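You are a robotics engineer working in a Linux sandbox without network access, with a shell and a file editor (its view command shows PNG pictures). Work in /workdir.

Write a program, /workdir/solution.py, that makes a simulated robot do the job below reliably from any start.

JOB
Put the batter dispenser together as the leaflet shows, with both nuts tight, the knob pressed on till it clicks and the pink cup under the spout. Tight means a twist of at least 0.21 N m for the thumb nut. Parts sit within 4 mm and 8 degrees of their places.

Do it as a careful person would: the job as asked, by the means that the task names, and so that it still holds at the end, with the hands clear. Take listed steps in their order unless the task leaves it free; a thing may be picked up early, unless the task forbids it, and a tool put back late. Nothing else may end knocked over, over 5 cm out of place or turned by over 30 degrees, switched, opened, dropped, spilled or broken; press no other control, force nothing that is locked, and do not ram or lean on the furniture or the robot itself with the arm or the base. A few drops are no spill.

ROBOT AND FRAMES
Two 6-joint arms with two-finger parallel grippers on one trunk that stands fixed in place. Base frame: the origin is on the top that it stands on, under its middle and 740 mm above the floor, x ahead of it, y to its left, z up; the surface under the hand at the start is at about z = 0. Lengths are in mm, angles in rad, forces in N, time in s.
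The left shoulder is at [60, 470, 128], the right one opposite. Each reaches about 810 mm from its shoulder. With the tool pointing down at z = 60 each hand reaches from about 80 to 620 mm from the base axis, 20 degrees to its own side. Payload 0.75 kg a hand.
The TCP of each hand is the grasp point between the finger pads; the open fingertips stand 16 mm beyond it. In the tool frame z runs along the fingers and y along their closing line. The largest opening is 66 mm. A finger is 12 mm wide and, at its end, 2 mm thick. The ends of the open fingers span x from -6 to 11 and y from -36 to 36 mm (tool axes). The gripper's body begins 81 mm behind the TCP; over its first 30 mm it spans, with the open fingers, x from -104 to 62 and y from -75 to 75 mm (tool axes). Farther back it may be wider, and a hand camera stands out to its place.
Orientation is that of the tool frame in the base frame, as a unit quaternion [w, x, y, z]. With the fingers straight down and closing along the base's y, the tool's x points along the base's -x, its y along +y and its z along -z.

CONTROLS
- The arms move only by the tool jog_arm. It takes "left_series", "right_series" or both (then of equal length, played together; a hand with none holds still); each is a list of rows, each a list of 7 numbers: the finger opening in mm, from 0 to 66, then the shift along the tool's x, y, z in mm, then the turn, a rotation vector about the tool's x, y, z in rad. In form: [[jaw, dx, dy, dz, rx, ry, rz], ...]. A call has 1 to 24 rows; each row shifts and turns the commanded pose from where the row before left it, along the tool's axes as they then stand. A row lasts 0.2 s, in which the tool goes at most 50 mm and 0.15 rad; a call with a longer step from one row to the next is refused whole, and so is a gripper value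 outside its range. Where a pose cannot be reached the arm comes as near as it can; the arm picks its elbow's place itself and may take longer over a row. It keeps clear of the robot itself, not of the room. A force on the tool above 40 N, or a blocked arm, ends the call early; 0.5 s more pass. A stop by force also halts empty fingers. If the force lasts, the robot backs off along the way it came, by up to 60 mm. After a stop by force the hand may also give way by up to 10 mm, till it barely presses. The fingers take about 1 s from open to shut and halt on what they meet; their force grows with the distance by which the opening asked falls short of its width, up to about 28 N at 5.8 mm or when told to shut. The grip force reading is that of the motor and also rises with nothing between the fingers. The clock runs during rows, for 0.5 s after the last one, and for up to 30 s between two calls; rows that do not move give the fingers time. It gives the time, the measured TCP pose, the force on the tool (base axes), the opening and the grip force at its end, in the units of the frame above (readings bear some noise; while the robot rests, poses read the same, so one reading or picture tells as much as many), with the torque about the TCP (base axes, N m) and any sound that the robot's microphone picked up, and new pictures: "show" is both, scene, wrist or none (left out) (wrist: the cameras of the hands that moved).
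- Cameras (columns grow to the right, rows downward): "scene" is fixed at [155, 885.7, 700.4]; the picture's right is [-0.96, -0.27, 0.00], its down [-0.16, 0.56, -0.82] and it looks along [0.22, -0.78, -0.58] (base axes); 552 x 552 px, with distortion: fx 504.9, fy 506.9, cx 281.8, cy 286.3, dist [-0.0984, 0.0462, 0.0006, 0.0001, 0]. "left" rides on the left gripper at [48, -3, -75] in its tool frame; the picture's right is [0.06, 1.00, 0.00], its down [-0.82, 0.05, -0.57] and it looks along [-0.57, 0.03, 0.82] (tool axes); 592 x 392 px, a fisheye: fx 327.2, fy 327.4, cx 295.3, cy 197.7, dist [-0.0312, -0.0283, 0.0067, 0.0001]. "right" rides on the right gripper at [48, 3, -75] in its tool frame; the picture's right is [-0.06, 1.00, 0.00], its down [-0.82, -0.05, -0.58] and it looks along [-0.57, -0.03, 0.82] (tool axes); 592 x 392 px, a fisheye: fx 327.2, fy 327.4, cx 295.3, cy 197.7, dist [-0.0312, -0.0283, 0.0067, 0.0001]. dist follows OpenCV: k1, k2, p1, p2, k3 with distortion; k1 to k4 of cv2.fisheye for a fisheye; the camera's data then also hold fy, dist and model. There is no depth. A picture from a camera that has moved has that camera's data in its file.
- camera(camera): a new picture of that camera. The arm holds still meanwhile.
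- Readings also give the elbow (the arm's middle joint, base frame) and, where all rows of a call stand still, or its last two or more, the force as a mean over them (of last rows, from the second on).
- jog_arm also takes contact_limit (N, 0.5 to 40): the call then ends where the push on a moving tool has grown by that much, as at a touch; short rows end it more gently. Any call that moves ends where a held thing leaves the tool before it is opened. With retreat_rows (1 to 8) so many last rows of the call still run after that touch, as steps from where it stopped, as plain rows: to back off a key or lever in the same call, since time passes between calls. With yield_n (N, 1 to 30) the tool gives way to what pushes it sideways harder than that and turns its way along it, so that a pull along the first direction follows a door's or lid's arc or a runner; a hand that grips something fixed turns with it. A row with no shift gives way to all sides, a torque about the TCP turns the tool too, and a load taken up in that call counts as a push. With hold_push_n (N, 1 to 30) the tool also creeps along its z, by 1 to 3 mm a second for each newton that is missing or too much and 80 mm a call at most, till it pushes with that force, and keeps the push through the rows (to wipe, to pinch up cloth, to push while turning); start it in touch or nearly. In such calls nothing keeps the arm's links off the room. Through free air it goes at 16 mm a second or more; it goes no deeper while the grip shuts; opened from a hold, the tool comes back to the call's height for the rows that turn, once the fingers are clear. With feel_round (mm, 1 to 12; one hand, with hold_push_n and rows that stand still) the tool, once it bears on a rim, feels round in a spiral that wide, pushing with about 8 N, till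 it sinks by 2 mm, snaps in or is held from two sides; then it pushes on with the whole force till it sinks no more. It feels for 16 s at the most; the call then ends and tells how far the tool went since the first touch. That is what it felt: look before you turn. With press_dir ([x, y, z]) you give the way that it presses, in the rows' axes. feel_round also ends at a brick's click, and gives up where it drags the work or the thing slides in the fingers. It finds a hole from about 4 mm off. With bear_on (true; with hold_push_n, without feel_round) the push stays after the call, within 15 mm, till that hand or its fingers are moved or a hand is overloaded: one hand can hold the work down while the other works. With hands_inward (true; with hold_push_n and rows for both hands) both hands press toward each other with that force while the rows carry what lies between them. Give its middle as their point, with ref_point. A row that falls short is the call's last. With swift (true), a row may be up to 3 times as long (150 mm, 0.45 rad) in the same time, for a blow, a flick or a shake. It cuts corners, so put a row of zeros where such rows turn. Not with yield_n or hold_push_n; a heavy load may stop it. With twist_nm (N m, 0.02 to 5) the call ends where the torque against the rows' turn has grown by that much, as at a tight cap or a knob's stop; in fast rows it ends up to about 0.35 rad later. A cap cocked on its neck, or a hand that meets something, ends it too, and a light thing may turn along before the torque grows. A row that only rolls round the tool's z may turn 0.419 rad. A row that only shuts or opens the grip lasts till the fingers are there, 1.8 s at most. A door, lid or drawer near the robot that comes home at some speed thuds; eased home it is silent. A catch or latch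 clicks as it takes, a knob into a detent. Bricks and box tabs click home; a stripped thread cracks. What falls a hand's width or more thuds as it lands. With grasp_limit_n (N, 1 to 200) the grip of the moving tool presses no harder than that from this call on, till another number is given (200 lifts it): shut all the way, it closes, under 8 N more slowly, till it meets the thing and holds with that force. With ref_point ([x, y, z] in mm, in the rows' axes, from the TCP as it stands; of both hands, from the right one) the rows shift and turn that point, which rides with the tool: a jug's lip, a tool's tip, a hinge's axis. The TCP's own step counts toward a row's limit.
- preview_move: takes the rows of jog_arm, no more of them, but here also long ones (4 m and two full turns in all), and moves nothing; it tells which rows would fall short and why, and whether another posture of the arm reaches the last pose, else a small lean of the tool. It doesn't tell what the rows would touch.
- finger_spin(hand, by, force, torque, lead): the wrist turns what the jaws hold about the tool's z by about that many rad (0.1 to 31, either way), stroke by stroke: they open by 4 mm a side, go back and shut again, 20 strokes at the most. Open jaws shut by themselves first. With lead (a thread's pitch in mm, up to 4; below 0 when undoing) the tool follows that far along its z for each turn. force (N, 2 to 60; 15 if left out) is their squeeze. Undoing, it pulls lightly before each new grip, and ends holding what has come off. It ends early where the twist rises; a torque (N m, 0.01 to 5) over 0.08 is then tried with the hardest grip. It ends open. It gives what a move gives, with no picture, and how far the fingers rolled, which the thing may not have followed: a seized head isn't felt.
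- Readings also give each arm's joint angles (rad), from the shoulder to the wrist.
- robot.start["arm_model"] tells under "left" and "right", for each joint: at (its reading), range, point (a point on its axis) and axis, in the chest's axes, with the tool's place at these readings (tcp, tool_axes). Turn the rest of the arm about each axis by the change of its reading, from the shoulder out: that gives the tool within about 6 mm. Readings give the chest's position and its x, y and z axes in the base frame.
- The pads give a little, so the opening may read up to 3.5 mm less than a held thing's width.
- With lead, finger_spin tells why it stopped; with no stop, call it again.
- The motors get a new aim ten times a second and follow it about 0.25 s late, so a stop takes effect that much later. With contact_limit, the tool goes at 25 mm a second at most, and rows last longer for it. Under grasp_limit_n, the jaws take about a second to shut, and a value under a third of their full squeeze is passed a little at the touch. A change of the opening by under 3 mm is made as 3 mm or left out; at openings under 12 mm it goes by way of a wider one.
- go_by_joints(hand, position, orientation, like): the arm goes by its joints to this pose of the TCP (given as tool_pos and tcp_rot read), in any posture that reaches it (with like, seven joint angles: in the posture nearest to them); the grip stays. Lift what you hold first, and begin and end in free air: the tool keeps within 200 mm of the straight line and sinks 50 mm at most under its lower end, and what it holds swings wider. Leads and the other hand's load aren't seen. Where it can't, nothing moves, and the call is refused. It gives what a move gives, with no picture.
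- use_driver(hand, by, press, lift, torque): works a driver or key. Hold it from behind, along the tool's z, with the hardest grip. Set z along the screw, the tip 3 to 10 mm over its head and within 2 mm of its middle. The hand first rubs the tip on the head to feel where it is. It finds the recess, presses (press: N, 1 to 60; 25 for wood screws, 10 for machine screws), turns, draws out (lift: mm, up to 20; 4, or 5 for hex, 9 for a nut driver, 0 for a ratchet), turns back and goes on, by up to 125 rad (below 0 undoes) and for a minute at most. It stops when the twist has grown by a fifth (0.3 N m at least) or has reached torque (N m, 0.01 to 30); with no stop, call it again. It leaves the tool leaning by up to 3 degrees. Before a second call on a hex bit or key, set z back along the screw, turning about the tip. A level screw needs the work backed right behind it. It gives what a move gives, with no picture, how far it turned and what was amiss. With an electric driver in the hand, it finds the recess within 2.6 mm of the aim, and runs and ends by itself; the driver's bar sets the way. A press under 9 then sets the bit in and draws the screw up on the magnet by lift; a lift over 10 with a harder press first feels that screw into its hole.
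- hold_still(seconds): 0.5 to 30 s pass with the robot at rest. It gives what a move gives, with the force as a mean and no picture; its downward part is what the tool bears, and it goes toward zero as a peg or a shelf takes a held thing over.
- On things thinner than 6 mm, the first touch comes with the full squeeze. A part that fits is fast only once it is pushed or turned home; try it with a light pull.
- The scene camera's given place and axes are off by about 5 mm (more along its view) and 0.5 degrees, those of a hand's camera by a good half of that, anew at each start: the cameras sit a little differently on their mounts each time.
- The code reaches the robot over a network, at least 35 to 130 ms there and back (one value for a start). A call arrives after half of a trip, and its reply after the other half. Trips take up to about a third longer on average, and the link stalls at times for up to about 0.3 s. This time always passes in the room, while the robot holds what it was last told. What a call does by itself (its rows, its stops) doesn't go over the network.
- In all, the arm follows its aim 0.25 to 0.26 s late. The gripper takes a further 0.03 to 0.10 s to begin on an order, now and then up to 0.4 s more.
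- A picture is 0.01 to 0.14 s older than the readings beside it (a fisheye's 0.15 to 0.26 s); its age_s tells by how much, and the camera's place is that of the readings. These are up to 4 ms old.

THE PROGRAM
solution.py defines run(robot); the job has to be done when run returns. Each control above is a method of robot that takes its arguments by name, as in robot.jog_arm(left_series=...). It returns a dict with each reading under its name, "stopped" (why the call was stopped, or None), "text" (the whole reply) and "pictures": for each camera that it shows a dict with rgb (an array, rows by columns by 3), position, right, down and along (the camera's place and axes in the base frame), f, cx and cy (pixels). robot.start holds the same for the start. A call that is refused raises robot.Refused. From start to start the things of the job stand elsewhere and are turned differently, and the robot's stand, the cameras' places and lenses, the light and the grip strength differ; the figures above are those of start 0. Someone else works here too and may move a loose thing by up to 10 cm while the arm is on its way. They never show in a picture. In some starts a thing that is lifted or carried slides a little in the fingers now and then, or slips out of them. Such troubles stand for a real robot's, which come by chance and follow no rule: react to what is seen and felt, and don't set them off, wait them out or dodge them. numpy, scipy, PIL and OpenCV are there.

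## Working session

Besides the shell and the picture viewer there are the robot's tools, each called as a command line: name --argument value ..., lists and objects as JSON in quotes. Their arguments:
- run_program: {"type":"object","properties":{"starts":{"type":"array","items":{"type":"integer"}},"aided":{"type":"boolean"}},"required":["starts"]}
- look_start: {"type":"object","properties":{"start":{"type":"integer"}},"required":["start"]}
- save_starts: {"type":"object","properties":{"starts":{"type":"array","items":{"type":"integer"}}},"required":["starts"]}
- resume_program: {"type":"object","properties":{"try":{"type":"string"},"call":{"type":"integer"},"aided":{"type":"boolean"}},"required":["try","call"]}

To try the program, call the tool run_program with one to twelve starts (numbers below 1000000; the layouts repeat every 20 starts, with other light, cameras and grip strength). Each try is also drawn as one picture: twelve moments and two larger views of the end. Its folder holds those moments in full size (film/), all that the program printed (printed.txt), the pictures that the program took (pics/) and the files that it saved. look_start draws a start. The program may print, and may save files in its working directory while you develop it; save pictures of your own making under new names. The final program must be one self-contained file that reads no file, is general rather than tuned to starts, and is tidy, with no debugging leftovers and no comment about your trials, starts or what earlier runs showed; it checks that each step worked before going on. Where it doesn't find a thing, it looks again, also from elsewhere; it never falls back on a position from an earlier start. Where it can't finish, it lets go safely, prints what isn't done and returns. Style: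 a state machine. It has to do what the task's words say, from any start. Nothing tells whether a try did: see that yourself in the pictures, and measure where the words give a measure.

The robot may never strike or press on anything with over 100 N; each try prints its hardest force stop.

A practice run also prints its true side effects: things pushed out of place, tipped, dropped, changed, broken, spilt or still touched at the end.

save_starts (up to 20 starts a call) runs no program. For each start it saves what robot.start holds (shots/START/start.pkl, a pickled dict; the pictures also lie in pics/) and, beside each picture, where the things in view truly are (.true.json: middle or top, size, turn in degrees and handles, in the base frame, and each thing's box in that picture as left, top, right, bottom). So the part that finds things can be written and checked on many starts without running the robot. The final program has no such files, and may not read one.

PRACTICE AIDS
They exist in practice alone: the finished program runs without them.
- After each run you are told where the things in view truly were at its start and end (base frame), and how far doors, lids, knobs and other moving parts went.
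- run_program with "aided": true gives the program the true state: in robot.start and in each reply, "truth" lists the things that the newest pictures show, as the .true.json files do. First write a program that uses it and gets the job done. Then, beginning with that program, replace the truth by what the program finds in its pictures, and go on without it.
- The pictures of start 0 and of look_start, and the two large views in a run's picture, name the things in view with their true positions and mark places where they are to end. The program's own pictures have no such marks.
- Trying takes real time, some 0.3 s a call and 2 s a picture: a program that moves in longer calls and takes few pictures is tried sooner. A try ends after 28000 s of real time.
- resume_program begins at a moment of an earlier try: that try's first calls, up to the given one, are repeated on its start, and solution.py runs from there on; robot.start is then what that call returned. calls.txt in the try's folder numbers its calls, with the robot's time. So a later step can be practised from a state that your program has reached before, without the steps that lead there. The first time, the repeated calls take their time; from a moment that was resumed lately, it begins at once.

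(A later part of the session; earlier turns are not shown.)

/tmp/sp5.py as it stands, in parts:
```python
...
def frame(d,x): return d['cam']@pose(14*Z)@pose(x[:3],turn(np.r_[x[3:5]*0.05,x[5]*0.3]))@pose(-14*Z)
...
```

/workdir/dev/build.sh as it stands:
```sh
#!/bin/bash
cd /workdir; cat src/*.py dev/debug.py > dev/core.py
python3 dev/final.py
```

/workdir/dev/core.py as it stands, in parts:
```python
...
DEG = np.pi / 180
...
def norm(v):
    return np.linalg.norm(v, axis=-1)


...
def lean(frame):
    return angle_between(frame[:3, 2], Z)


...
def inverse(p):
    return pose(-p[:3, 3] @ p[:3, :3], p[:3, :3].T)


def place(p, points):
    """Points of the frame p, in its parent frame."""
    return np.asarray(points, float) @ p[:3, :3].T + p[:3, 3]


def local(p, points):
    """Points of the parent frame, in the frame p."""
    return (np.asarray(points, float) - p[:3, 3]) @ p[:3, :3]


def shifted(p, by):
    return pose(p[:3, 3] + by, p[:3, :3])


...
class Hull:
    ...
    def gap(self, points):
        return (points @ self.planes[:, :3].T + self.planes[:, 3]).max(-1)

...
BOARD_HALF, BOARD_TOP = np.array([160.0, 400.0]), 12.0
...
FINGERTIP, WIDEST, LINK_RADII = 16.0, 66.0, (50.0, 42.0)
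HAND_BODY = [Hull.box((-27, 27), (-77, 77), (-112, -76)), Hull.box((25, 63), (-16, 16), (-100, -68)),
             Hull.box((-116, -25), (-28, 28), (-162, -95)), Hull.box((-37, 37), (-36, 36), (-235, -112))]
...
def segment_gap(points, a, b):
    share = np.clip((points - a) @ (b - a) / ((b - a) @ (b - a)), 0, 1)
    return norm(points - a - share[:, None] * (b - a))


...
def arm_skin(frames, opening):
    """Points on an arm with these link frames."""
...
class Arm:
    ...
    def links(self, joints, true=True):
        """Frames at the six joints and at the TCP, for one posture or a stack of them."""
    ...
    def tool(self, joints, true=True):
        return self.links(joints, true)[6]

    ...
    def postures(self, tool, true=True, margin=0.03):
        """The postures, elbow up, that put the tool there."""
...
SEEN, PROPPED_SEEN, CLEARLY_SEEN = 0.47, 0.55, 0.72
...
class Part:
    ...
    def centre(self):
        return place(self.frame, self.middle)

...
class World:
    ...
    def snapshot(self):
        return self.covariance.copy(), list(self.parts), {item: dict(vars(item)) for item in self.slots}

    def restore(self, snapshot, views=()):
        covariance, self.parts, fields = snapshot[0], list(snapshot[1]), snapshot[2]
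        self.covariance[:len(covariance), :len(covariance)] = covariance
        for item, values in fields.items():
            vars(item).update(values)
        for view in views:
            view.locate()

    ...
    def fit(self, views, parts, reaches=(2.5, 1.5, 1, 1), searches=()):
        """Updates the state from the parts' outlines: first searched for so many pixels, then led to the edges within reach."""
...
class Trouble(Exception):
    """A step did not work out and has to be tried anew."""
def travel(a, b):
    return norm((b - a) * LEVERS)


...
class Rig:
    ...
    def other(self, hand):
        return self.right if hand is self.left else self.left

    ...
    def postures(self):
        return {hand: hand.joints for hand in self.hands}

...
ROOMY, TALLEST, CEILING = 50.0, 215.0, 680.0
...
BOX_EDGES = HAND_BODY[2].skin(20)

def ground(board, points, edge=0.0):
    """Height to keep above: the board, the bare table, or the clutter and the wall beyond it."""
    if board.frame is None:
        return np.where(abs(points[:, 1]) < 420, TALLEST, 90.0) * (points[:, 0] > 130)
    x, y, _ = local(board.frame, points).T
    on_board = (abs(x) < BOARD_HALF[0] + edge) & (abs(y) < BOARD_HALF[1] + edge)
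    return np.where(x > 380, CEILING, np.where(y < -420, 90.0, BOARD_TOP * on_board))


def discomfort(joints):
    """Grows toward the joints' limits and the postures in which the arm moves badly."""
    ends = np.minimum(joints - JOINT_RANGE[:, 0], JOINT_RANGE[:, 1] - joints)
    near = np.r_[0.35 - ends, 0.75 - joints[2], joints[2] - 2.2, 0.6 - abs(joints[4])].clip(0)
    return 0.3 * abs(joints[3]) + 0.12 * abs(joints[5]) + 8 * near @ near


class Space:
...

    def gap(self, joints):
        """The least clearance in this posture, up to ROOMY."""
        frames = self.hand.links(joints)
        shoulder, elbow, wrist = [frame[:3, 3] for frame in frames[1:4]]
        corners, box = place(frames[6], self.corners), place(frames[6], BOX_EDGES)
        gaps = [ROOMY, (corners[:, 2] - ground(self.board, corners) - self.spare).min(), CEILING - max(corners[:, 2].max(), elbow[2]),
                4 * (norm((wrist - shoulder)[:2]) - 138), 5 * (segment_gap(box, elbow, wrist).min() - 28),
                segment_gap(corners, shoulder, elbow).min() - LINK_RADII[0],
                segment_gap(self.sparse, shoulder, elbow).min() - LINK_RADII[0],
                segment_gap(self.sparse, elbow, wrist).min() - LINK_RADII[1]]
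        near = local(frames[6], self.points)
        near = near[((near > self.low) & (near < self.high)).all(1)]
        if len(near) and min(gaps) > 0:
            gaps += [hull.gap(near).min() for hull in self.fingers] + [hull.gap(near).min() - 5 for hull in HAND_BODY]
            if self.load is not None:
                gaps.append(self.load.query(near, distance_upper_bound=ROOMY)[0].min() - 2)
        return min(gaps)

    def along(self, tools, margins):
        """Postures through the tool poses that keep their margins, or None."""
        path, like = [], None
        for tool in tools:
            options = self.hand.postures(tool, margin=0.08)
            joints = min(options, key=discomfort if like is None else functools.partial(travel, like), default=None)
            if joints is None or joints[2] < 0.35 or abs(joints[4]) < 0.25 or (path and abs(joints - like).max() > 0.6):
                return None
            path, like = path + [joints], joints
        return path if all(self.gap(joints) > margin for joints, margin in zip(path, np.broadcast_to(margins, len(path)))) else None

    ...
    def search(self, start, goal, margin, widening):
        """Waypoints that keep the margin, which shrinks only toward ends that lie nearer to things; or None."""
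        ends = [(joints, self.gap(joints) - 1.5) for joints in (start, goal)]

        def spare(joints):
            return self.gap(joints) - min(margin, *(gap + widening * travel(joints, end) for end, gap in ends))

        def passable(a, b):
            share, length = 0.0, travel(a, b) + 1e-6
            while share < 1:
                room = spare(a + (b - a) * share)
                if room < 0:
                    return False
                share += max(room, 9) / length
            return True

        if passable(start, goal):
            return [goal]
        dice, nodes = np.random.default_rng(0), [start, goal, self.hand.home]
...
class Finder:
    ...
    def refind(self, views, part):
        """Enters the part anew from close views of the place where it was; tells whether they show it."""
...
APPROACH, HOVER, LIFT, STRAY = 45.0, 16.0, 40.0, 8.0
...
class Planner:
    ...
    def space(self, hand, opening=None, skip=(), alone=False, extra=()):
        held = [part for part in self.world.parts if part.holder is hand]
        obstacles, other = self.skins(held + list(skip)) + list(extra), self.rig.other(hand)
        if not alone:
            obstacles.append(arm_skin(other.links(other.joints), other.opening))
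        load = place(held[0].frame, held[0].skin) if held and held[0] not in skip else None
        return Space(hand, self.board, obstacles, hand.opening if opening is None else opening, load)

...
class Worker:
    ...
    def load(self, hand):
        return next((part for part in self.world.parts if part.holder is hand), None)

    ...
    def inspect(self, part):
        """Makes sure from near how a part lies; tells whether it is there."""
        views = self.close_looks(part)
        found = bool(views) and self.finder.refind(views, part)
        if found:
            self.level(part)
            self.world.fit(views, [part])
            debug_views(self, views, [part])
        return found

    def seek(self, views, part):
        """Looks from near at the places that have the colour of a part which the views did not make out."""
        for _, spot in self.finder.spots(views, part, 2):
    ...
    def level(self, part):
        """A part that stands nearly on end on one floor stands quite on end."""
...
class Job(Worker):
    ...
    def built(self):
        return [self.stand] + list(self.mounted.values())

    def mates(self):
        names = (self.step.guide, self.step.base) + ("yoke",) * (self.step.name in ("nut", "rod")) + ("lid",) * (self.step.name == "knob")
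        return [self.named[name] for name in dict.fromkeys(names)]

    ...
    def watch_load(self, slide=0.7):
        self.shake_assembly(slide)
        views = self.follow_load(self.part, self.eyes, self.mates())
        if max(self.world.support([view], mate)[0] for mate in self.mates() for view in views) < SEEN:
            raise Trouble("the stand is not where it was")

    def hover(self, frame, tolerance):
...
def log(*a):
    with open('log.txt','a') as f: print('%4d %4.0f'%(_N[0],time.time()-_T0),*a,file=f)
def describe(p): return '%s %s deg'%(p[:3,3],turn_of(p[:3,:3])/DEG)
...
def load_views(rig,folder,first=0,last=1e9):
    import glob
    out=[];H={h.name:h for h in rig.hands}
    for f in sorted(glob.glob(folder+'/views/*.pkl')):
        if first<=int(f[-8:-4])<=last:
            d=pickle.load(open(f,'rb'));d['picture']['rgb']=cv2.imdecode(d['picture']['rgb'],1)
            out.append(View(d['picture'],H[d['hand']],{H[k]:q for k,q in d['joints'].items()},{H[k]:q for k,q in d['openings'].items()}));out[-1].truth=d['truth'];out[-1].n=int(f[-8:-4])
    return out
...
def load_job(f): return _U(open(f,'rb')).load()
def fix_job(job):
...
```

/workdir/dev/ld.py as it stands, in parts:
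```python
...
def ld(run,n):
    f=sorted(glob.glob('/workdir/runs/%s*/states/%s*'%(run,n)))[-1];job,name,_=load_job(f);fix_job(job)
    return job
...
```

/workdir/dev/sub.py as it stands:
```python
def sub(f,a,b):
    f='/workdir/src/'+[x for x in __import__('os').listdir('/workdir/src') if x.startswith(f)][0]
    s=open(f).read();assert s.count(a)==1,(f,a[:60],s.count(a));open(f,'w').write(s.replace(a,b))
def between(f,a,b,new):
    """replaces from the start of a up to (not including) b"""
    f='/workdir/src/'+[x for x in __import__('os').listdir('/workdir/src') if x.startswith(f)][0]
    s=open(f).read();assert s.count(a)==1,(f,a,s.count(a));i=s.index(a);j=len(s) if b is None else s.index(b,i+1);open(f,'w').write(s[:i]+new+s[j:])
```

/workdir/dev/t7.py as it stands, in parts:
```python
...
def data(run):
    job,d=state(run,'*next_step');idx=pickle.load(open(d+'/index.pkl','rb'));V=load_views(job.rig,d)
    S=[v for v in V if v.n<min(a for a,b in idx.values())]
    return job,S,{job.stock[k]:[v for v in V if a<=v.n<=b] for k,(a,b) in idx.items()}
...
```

```bash
cd /workdir; cat > /tmp/t.py <<'EOF'
exec(open('/workdir/dev/ld.py').read())
j=ld('058_start219','0892_put_by')
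h=j.rig.right;part=j.part
rest=j.rest@j.plan.spin
goal=min(h.postures(shifted(rest,LIFT*Z)@inverse(part.frame)),key=discomfort)
sp=j.planner.space(h,max(h.jaw,h.opening))
route=sp.route(h.joints,goal)
print([np.round(r/DEG) for r in route], [p.name for p in j.world.parts], describe(j.stand.frame))
asm=cKDTree(np.vstack([place(p.frame,p.skin) for p in j.built()]))
a=h.joints
for b in route:
    for s in np.linspace(0,1,16):
        q=a+(b-a)*s;t=h.tool(q)
        fun=place(t@part.frame,part.skin);arm=arm_skin(h.links(q),h.opening)
        d1,i1=asm.query(fun);d2,i2=asm.query(arm)
        print(t[:3,3],'gap %.0f'%sp.gap(q),'funnel %.0f'%d1.min(),asm.data[i1[d1.argmin()]],'arm %.0f'%d2.min(),asm.data[i2[d2.argmin()]],local(t,arm[d2.argmin()]))
    a=b
EOF
OMP_NUM_THREADS=1 python3 /tmp/t.py; grep -E "^89[1-5]" runs/058_start219/calls.txt; ls runs/058_start219/film
```

```text
[array([ 96.,   3., 120.,  -9.,  60., 101.])] ['board', 'leaflet', 'lid', 'yoke', 'cup', 'knob', 'rod', 'spring', 'stand', 'nut', 'nut', 'funnel'] [355.7  10.3  12.4] [ 0. -0. 73.] deg
[ 496.3 -329.9   66.7] gap -54 funnel 217 [ 384.2 -118.7   37.4] arm 199 [ 384.2 -118.7   37.4] [ 63.  16. -68.]
[ 474.9 -295.6   67.6] gap -2 funnel 178 [ 384.2 -118.7   37.4] arm 166 [ 384.2 -118.7   37.4] [ 63.  16. -68.]
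[ 450.8 -264.1   68.3] gap 7 funnel 139 [ 384.2 -118.7   37.4] arm 138 [336.8 -93.8 172.6] [  63.   16. -100.]
[ 424.4 -235.5   68.8] gap 1 funnel 105 [ 384.2 -118.7   37.4] arm 101 [331.5 -96.2 172.6] [  63.   16. -100.]
[ 395.9 -210.    69.2] gap 4 funnel 78 [ 384.2 -118.7   37.4] arm 66 [354.7 -76.1 172.6] [  27.   77. -112.]
[ 365.7 -187.8   69.5] gap 7 funnel 64 [ 370.4 -114.5   37.4] arm 26 [347.7 -83.1 172.6] [  27.   77. -112.]
[ 334.2 -168.9   69.6] gap -10 funnel 46 [ 384.2 -118.7   37.4] arm 1 [325.8 -96.6 172.6] [  27.    59.2 -107.8]
[ 301.7 -153.5   69.6] gap -16 funnel 31 [ 379.6 -117.3   37.4] arm 1 [344.2 -86.6 180.6] [ -27.    71.1 -112. ]
[ 268.6 -141.5   69.5] gap -4 funnel 25 [328.  -88.4  87.4] arm 2 [308.7 -66.6 180.6] [ -27.   77. -112.]
[ 235.4 -132.9   69.2] gap 13 funnel 15 [323.4 -87.   87.4] arm 24 [323.1 -95.7 193.6] [ -84.1   28.  -118.5]
[ 202.2 -127.7   68.7] gap 16 funnel 18 [323.4 -87.   97.4] arm 24 [320.2 -94.9 180.6] [-116.    28.  -100.6]
[ 169.5 -125.7   68.1] gap 25 funnel 29 [264.5 -82.   37.4] arm 42 [315.7 -91.3 172.6] [-116.   28.  -95.]
[ 137.6 -126.9   67.4] gap 28 funnel 44 [259.9 -80.6  37.4] arm 71 [312.7 -86.4 172.6] [-116.   28.  -95.]
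[ 106.8 -131.    66.4] gap 31 funnel 56 [259.9 -80.6  37.4] arm 102 [312.7 -86.4 172.6] [-116.   28.  -95.]
[  77.4 -137.9   65.4] gap 24 funnel 79 [259.9 -80.6  37.4] arm 133 [311.4 -81.2 172.6] [-116.   28.  -95.]
[  49.5 -147.4   64.1] gap 20 funnel 105 [259.9 -80.6  37.4] arm 164 [311.4 -81.2 172.6] [-116.   28.  -95.]
891 1660.9 s jog_arm
892 1660.9 s camera
893 1665.7 s jog_arm
894 1665.8 s camera
895 1667.5 s jog_arm
00_0s.png
01_37s.png
02_122s.png
03_175s.png
04_266s.png
05_418s.png
06_582s.png
07_889s.png
08_1042s.png
09_1223s.png
10_1505s.png
11_1746s.png
```

```bash
cd /workdir; cat > /tmp/e1.py <<'EOF'
exec(open('/workdir/dev/sub.py').read())
between('75','def ground(board','def discomfort','''def ground(board, points, edge=0.0):
    """Height of the board or the table; before the board is found, of all that may stand there."""
    if board.frame is None:
        return np.where(abs(points[:, 1]) < 420, TALLEST, 90.0) * (points[:, 0] > 130)
    return BOARD_TOP * (abs(local(board.frame, points)[:, :2]) < BOARD_HALF + edge).all(1)


def clutter(board, points):
    """Height of the clutter beside the board, and of the wall behind it."""
    x, y, _ = (0 * points if board.frame is None else local(board.frame, points)).T
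    return np.where(x > 380, CEILING, np.where(y < -420, 90.0, -ROOMY))


''')
between('75','    def gap(self, joints):','    def along(','''    def clearances(self, joints):
        """The clearances of the room, the arm itself and the things in this posture, one by one and the cheapest first."""
        frames = self.hand.links(joints)
        shoulder, elbow, wrist = [frame[:3, 3] for frame in frames[1:4]]
        corners, near = place(frames[6], self.corners), local(frames[6], self.points)
        for height in (ground, clutter):
            yield (corners[:, 2] - height(self.board, corners) - self.spare).min()
        yield min(CEILING - max(corners[:, 2].max(), elbow[2]), 4 * (norm((wrist - shoulder)[:2]) - 138))
        yield min(5 * (segment_gap(place(frames[6], BOX_EDGES), elbow, wrist).min() - 28), segment_gap(corners, shoulder, elbow).min() - LINK_RADII[0])
        yield min(segment_gap(self.sparse, a, b).min() - radius for a, b, radius in zip((shoulder, elbow), (elbow, wrist), LINK_RADII))
        near = near[((near > self.low) & (near < self.high)).all(1)]
        for hulls, spare in ((self.fingers, 0), (HAND_BODY, 5)):
            yield min(hull.gap(near).min() for hull in hulls) - spare if len(near) else ROOMY
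        yield self.load.query(near, distance_upper_bound=ROOMY)[0].min() - 2 if self.load and len(near) else ROOMY

    def gap(self, joints, allowances=itertools.repeat(0)):
        """The least that the clearances have beyond their allowances, up to ROOMY; or the first one that falls short."""
        least = ROOMY
        for clearance, allowance in zip(self.clearances(joints), allowances):
            least = min(least, clearance - allowance)
            if least < 0:
                break
        return least

''')
sub('75','''        """Waypoints that keep the margin, which shrinks only toward ends that lie nearer to things; or None."""
        ends = [(joints, self.gap(joints) - 1.5) for joints in (start, goal)]

        def spare(joints):
            return self.gap(joints) - min(margin, *(gap + widening * travel(joints, end) for end, gap in ends))
''','''        """Waypoints that keep the margin, which shrinks only toward ends that lie nearer to things; or None.
        A clearance that is lacking at an end is excused near that end alone, and excuses no other."""
        ends = np.array([start, goal])
        gaps = np.array([list(self.clearances(end)) for end in ends]) - 1.5
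        gaps = np.minimum(gaps, gaps.min(1, keepdims=True).clip(2))

        def spare(joints):
            ways = travel(ends, joints)[:, None]
            return self.gap(joints, (gaps.clip(0) + (gaps + 0.15 * ways).clip(max=0) + widening * ways).min(0).clip(max=margin))
''')
EOF
python3 /tmp/e1.py; bash dev/build.sh; grep -n "ground(" src/*.py; OMP_NUM_THREADS=1 python3 /tmp/t.py | cut -c1-120
```

```text
unused []
undefined set()
2576 lines; longest 152
src/75_space.py:10:def ground(board, points, edge=0.0):
src/75_space.py:36:        self.points = points[points[:, 2] > ground(board, points, -2) + 1.5]
[array([18., 13., 85., -2., 71., 53.]), array([ 68.,  -4., 108.,  -3.,  72.,  87.]), array([ 96.,   3., 120.,  -9.,  60.
[ 496.3 -329.9   66.7] gap -54 funnel 217 [ 384.2 -118.7   37.4] arm 199 [ 384.2 -118.7   37.4] [ 63.  16. -68.]
[ 497.1 -329.6   73.7] gap -46 funnel 218 [ 384.2 -118.7   37.4] arm 203 [ 384.2 -118.7   37.4] [ 63.  16. -68.]
[ 497.9 -329.3   80.6] gap -39 funnel 219 [ 384.2 -118.7   37.4] arm 206 [ 384.2 -118.7   37.4] [ 63.  16. -68.]
[ 498.5 -329.1   87.5] gap -31 funnel 220 [ 384.2 -118.7   37.4] arm 209 [ 384.2 -118.7   37.4] [ 63.  16. -68.]
[ 499.1 -328.9   94.5] gap -24 funnel 222 [ 384.2 -118.7   37.4] arm 213 [ 384.2 -118.7   37.4] [ 63.  16. -68.]
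[ 499.5 -328.7  101.4] gap -16 funnel 223 [ 384.2 -118.7   37.4] arm 217 [ 384.2 -118.7   37.4] [ 63.  16. -68.]
[ 499.9 -328.6  108.4] gap -9 funnel 225 [ 384.2 -118.7   37.4] arm 218 [337.6 -92.8 197.2] [  63.   16. -100.]
[ 500.1 -328.5  115.4] gap -1 funnel 227 [ 384.2 -118.7   37.4] arm 218 [337.6 -92.8 197.2] [ 63.   16.  -94.7]
[ 500.3 -328.4  122.3] gap 7 funnel 229 [ 384.2 -118.7   37.4] arm 218 [337.6 -92.8 197.2] [ 63.   16.  -94.7]
[ 500.3 -328.4  129.3] gap 14 funnel 231 [ 384.2 -118.7   37.4] arm 218 [337.6 -92.8 197.2] [ 63.  16. -84.]
[ 500.3 -328.4  136.3] gap 22 funnel 234 [ 384.2 -118.7   37.4] arm 218 [337.6 -92.8 197.2] [ 63.  16. -84.]
[ 500.2 -328.5  143.3] gap 29 funnel 236 [ 384.2 -118.7   37.4] arm 218 [337.6 -92.8 197.2] [ 63.   16.  -73.3]
[ 499.9 -328.5  150.2] gap 37 funnel 239 [ 384.2 -118.7   37.4] arm 218 [337.6 -92.8 197.2] [ 63.  16. -68.]
[ 499.6 -328.6  157.2] gap 44 funnel 242 [ 384.2 -118.7   37.4] arm 218 [333.2 -95.4 197.2] [ 63.  16. -68.]
[ 499.1 -328.8  164.2] gap 50 funnel 245 [ 384.2 -118.7   37.4] arm 219 [333.2 -95.4 197.2] [ 63.  16. -68.]
[ 498.6 -328.9  171.1] gap 50 funnel 248 [ 384.2 -118.7   37.4] arm 219 [333.2 -95.4 197.2] [ 63.  16. -68.]
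[ 498.6 -328.9  171.1] gap 50 funnel 248 [ 384.2 -118.7   37.4] arm 219 [333.2 -95.4 197.2] [ 63.  16. -68.]
[ 482.9 -306.4  171.2] gap 50 funnel 224 [ 384.2 -118.7   37.4] arm 193 [333.2 -95.4 197.2] [ 63.  16. -68.]
[ 466.1 -285.3  171.2] gap 50 funnel 202 [ 384.2 -118.7   37.4] arm 168 [333.2 -95.4 197.2] [ 63.  16. -68.]
[ 448.3 -265.6  171.1] gap 50 funnel 182 [ 384.2 -118.7   37.4] arm 145 [333.2 -95.4 197.2] [ 63.  16. -68.]
[ 429.5 -247.3  170.9] gap 50 funnel 157 [336.8 -93.8 172.6] arm 123 [333.2 -95.4 197.2] [ 63.  16. -68.]
[ 409.9 -230.6  170.7] gap 50 funnel 133 [336.8 -93.8 172.6] arm 104 [333.2 -95.4 197.2] [ 63.  16. -68.]
[ 389.6 -215.4  170.3] gap 43 funnel 111 [331.5 -96.2 172.6] arm 88 [328.2 -96.4 197.2] [ 63.  16. -68.]
[ 368.7 -201.8  169.8] gap 32 funnel 92 [331.5 -96.2 172.6] arm 71 [337.6 -92.8 197.2] [ 27.  77. -76.]
[ 347.4 -189.7  169.3] gap 33 funnel 77 [325.8 -96.6 172.6] arm 58 [328.2 -96.4 197.2] [ 24.   34.5 -43. ]
[ 325.7 -179.3  168.6] gap 34 funnel 69 [325.8 -96.6 172.6] arm 50 [323.1 -95.7 197.2] [ 24.   34.5 -43. ]
[ 303.7 -170.4  167.9] gap 44 funnel 63 [331.5 -96.2 180.6] arm 50 [323.1 -95.7 197.2] [  8.4  34.5 -43. ]
[ 281.6 -163.1  167. ] gap 48 funnel 50 [333.2 -95.4 193.6] arm 52 [323.1 -95.7 197.2] [-12.4  34.5 -43. ]
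[ 259.5 -157.4  166.1] gap 38 funnel 40 [325.8 -96.6 180.6] arm 54 [318.6 -93.4 197.2] [-28.   34.5 -43. ]
[ 237.5 -153.3  165. ] gap 33 funnel 35 [325.8 -96.6 180.6] arm 63 [312.8 -85.2 197.2] [-27.  77. -76.]
[ 215.7 -150.6  163.9] gap 36 funnel 38 [320.2 -94.9 180.6] arm 75 [312.8 -85.2 197.2] [-27.  77. -76.]
[ 194.2 -149.4  162.7] gap 44 funnel 46 [323.1 -95.7 193.6] arm 92 [312.2 -80.1 197.2] [-27.  77. -76.]
[ 194.2 -149.4  162.7] gap 44 funnel 46 [323.1 -95.7 193.6] arm 92 [312.2 -80.1 197.2] [-27.  77. -76.]
[ 184.7 -146.3  155.8] gap 43 funnel 45 [320.2 -94.9 180.6] arm 93 [323.1 -95.7 197.2] [-116.   28.  -95.]
[ 175.2 -143.7  148.9] gap 44 funnel 46 [320.2 -94.9 172.6] arm 88 [318.6 -93.4 197.2] [-116.   28.  -95.]
[ 165.5 -141.5  142. ] gap 46 funnel 48 [315.7 -91.3 172.6] arm 85 [318.6 -93.4 197.2] [-116.   28.  -95.]
[ 155.7 -139.7  135.2] gap 50 funnel 54 [315.7 -91.3 172.6] arm 84 [318.6 -93.4 197.2] [-116.   28.  -95.]
[ 146.  -138.3  128.5] gap 48 funnel 62 [312.7 -86.4 172.6] arm 85 [315.  -89.8 197.2] [-116.   28.  -95.]
[ 136.1 -137.4  121.8] gap 50 funnel 71 [312.7 -86.4 172.6] arm 88 [315.  -89.8 197.2] [-116.   28.  -95.]
[ 126.3 -136.8  115.1] gap 50 funnel 81 [312.7 -86.4 172.6] arm 93 [315.  -89.8 197.2] [-116.   28.  -95.]
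[ 116.4 -136.7  108.5] gap 50 funnel 86 [259.9 -80.6  37.4] arm 99 [312.8 -85.2 197.2] [-116.   28.  -95.]
[ 106.6 -137.   102. ] gap 50 funnel 86 [259.9 -80.6  37.4] arm 107 [312.8 -85.2 197.2] [-116.   28.  -95.]
[  96.9 -137.7   95.5] gap 49 funnel 85 [259.9 -80.6  37.4] arm 115 [312.8 -85.2 197.2] [-116.   28.  -95.]
[  87.2 -138.8   89.1] gap 39 funnel 86 [259.9 -80.6  37.4] arm 124 [312.8 -85.2 197.2] [-116.   28.  -95.]
[  77.6 -140.4   82.8] gap 35 funnel 89 [259.9 -80.6  37.4] arm 134 [312.7 -86.4 180.6] [-116.   28.  -95.]
[  68.1 -142.3   76.5] gap 24 funnel 93 [259.9 -80.6  37.4] arm 144 [312.7 -86.4 180.6] [-116.   28.  -95.]
[  58.7 -144.6   70.3] gap 26 funnel 98 [259.9 -80.6  37.4] arm 154 [311.4 -81.2 180.6] [-116.   28.  -95.]
[  49.5 -147.4   64.1] gap 20 funnel 105 [259.9 -80.6  37.4] arm 164 [311.4 -81.2 172.6] [-116.   28.  -95.]
```

```bash
cd /workdir; cat > /tmp/e1.py <<'EOF'
exec(open('/workdir/dev/sub.py').read())
sub('75','''        """The least that the clearances have beyond their allowances, up to ROOMY; or the first one that falls short."""''','''        """The least that the clearances have beyond their allowances, up to ROOMY; or the first one that falls far short."""''')
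sub('75','''            if least < 0:
''','''            if least < -10:
''')
sub('90','''        if max(self.world.support([view], mate)[0] for mate in self.mates() for view in views) < SEEN:
            raise Trouble("the stand is not where it was")
''','''        sights = [self.world.support([view], mate) for mate in self.mates() for view in views]
        if not any(support > SEEN and count > 25 for support, count in sights):
            self.rest = self.origin
            raise Trouble("the stand is not where it was")
''')
sub('86','''        if found:
            self.level(part)
            self.world.fit(views, [part])
''','''        if found:
            saved, support = self.world.snapshot(), self.world.support(views, part)[0]
            self.level(part)
            self.world.fit(views, [part])
            log("   levelled %.2f -> %.2f" % (support, self.world.support(views, part)[0]))
            if self.world.support(views, part)[0] < support - 0.2:
                self.world.restore(saved, views)
''')
EOF
python3 /tmp/e1.py; bash dev/build.sh; cat > /tmp/t.py <<'EOF'
exec(open('/workdir/dev/ld.py').read())
core.log=lambda *a:None
def one(f):
    j,_,n=load_job(f);fix_job(j);d=os.path.dirname(os.path.dirname(f))
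    ns=[int(x[-8:-4]) for x in sorted(glob.glob(d+'/views/*.pkl')) if int(x[-8:-4])<=n][-len(j.eyes):]
    views=load_views(j.rig,d,ns[0],ns[-1])
    s=[j.world.support([v],m) for m in j.mates() for v in views]
    return max([a for a,c in s if c>25],default=0),j.step.name,f[14:],[(round(float(a),2),c) for a,c in s]
from multiprocessing import Pool
with Pool(2) as p: R=p.map(one,sorted(glob.glob('/workdir/runs/05[5-8]*/states/*_insert.pkl')))
print(len(R))
for r in sorted(R)[:10]: print(r)
EOF
OMP_NUM_THREADS=1 python3 /tmp/t.py; cat > /tmp/t2.py <<'EOF'
exec(open('/workdir/dev/ld.py').read())
core.log=lambda *a:None
def one(f):
    j,_,n=load_job(f);fix_job(j);d=os.path.dirname(os.path.dirname(f))
    ns=[int(x[-8:-4]) for x in sorted(glob.glob(d+'/views/*.pkl')) if int(x[-8:-4])<=n][-2:]
    views=load_views(j.rig,d,ns[0],ns[-1]);p=j.part
    if p.name=='stand' or not j.finder.refind(views,p): return (0,)
    a=j.world.support(views,p)[0];t=lean(p.frame)/DEG;j.level(p);j.world.fit(views,[p]);b=j.world.support(views,p)[0]
    tr=[(x['tilt'],x['centre']) for x in views[-1].truth or [] if norm(np.array(x['centre'])-p.centre())<12]
    return round(float(b-a),2),round(float(a),2),p.name,round(t,1),f[14:],tr
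from multiprocessing import Pool
with Pool(2) as p: R=p.map(one,sorted(glob.glob('/workdir/runs/05[78]*/states/*_assess.pkl')))
print(len(R))
for r in sorted(R)[:16]: print(r)
EOF
OMP_NUM_THREADS=1 timeout 400 python3 /tmp/t2.py
```

```text
unused []
undefined set()
2581 lines; longest 152
273
(np.float64(0.1381957773512476), 'funnel', '058_start219/states/0929_insert.pkl', [(0.5, 6), (0.14, 521)])
(np.float64(0.5269607843137255), 'cup', '057_start1187/states/0130_insert.pkl', [(0.53, 749), (0.53, 408)])
(np.float64(0.6084905660377359), 'cup', '056_start218/states/0197_insert.pkl', [(0.61, 636), (0.58, 389)])
(np.float64(0.6157635467980296), 'lid', '055_start1055/states/0820_insert.pkl', [(0.0, 0), (0.61, 49), (0.96, 24), (0.62, 406)])
(np.float64(0.616969696969697), 'cup', '057_start1137/states/0169_insert.pkl', [(0.62, 825), (0.45, 467)])
(np.float64(0.6309523809523809), 'spring', '056_start209/states/1100_insert.pkl', [(0.47, 177), (0.63, 84)])
(np.float64(0.6416184971098265), 'lid', '057_start1187/states/0807_insert.pkl', [(0.0, 0), (0.5, 40), (0.7, 10), (0.64, 346)])
(np.float64(0.644955300127714), 'cup', '055_start1055/states/0181_insert.pkl', [(0.64, 783), (0.55, 445)])
(np.float64(0.656934306569343), 'spring', '057_start1187/states/0746_insert.pkl', [(0.66, 137), (0.49, 82)])
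(np.float64(0.6588072122052705), 'cup', '055_start1038/states/0134_insert.pkl', [(0.66, 721), (0.57, 358)])
205
(-0.53, 0.87, 'lid', np.float64(1.8), '058_start226/states/1164_assess.pkl', [(2, [371.0, -162.0, 28.0])])
(-0.53, 0.88, 'lid', np.float64(1.8), '058_start226/states/1236_assess.pkl', [(2, [371.0, -162.0, 28.0])])
(-0.5, 0.88, 'lid', np.float64(1.7), '058_start226/states/1200_assess.pkl', [(2, [371.0, -162.0, 28.0])])
(-0.43, 0.86, 'lid', np.float64(1.7), '058_start226/states/1131_assess.pkl', [(2, [371.0, -162.0, 28.0])])
(-0.18, 0.77, 'spring', np.float64(1.0), '058_start222/states/0915_assess.pkl', [(0, [517.0, -117.0, 26.0])])
(-0.17, 0.67, 'nut', np.float64(2.9), '057_start239/states/0601_assess.pkl', [(0, [222.0, -168.0, 21.0])])
(-0.13, 0.74, 'spring', np.float64(0.6), '058_start223/states/1040_assess.pkl', [(0, [325.0, -185.0, 26.0])])
(-0.13, 0.85, 'nut', np.float64(2.0), '058_start231/states/0449_assess.pkl', [(0, [443.0, -52.0, 21.0])])
(-0.12, 0.76, 'nut', np.float64(2.4), '057_start239/states/0395_assess.pkl', [(0, [243.0, 125.0, 21.0])])
(-0.12, 0.78, 'spring', np.float64(0.3), '058_start226/states/0923_assess.pkl', [(0, [232.0, -98.0, 26.0])])
(-0.12, 0.83, 'nut', np.float64(2.7), '058_start236/states/0442_assess.pkl', [(0, [141.0, 49.0, 9.0])])
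(-0.11, 0.81, 'nut', np.float64(2.3), '058_start223/states/0270_assess.pkl', [(0, [345.0, 202.0, 21.0])])
(-0.1, 0.74, 'nut', np.float64(1.5), '058_start219/states/0583_assess.pkl', [(0, [141.0, -50.0, 9.0])])
(-0.1, 0.77, 'nut', np.float64(2.1), '057_start1187/states/0402_assess.pkl', [(0, [441.0, -52.0, 21.0])])
(-0.1, 0.84, 'nut', np.float64(2.8), '058_start214/states/0484_assess.pkl', [(0, [442.0, -68.0, 21.0])])
(-0.09, 0.78, 'nut', np.float64(2.0), '057_start221/states/0281_assess.pkl', [(0, [493.0, 125.0, 21.0])])
```

```bash
cd /workdir; ls; wc -l src/*.py; cat dev/build.sh
```

```text
dev
final.py
pics
runs
shots
solution.py
src
start0
view
   116 src/10_geometry.py
   197 src/20_shapes.py
   140 src/30_parts.py
    89 src/40_arm.py
   147 src/50_view.py
   213 src/60_world.py
   221 src/70_hand.py
   141 src/75_space.py
   247 src/78_finder.py
   202 src/80_plans.py
   110 src/82_stand.py
   275 src/86_skills.py
   509 src/90_job.py
  2607 total
#!/bin/bash
cd /workdir; cat src/*.py dev/debug.py > dev/core.py
python3 dev/final.py
```

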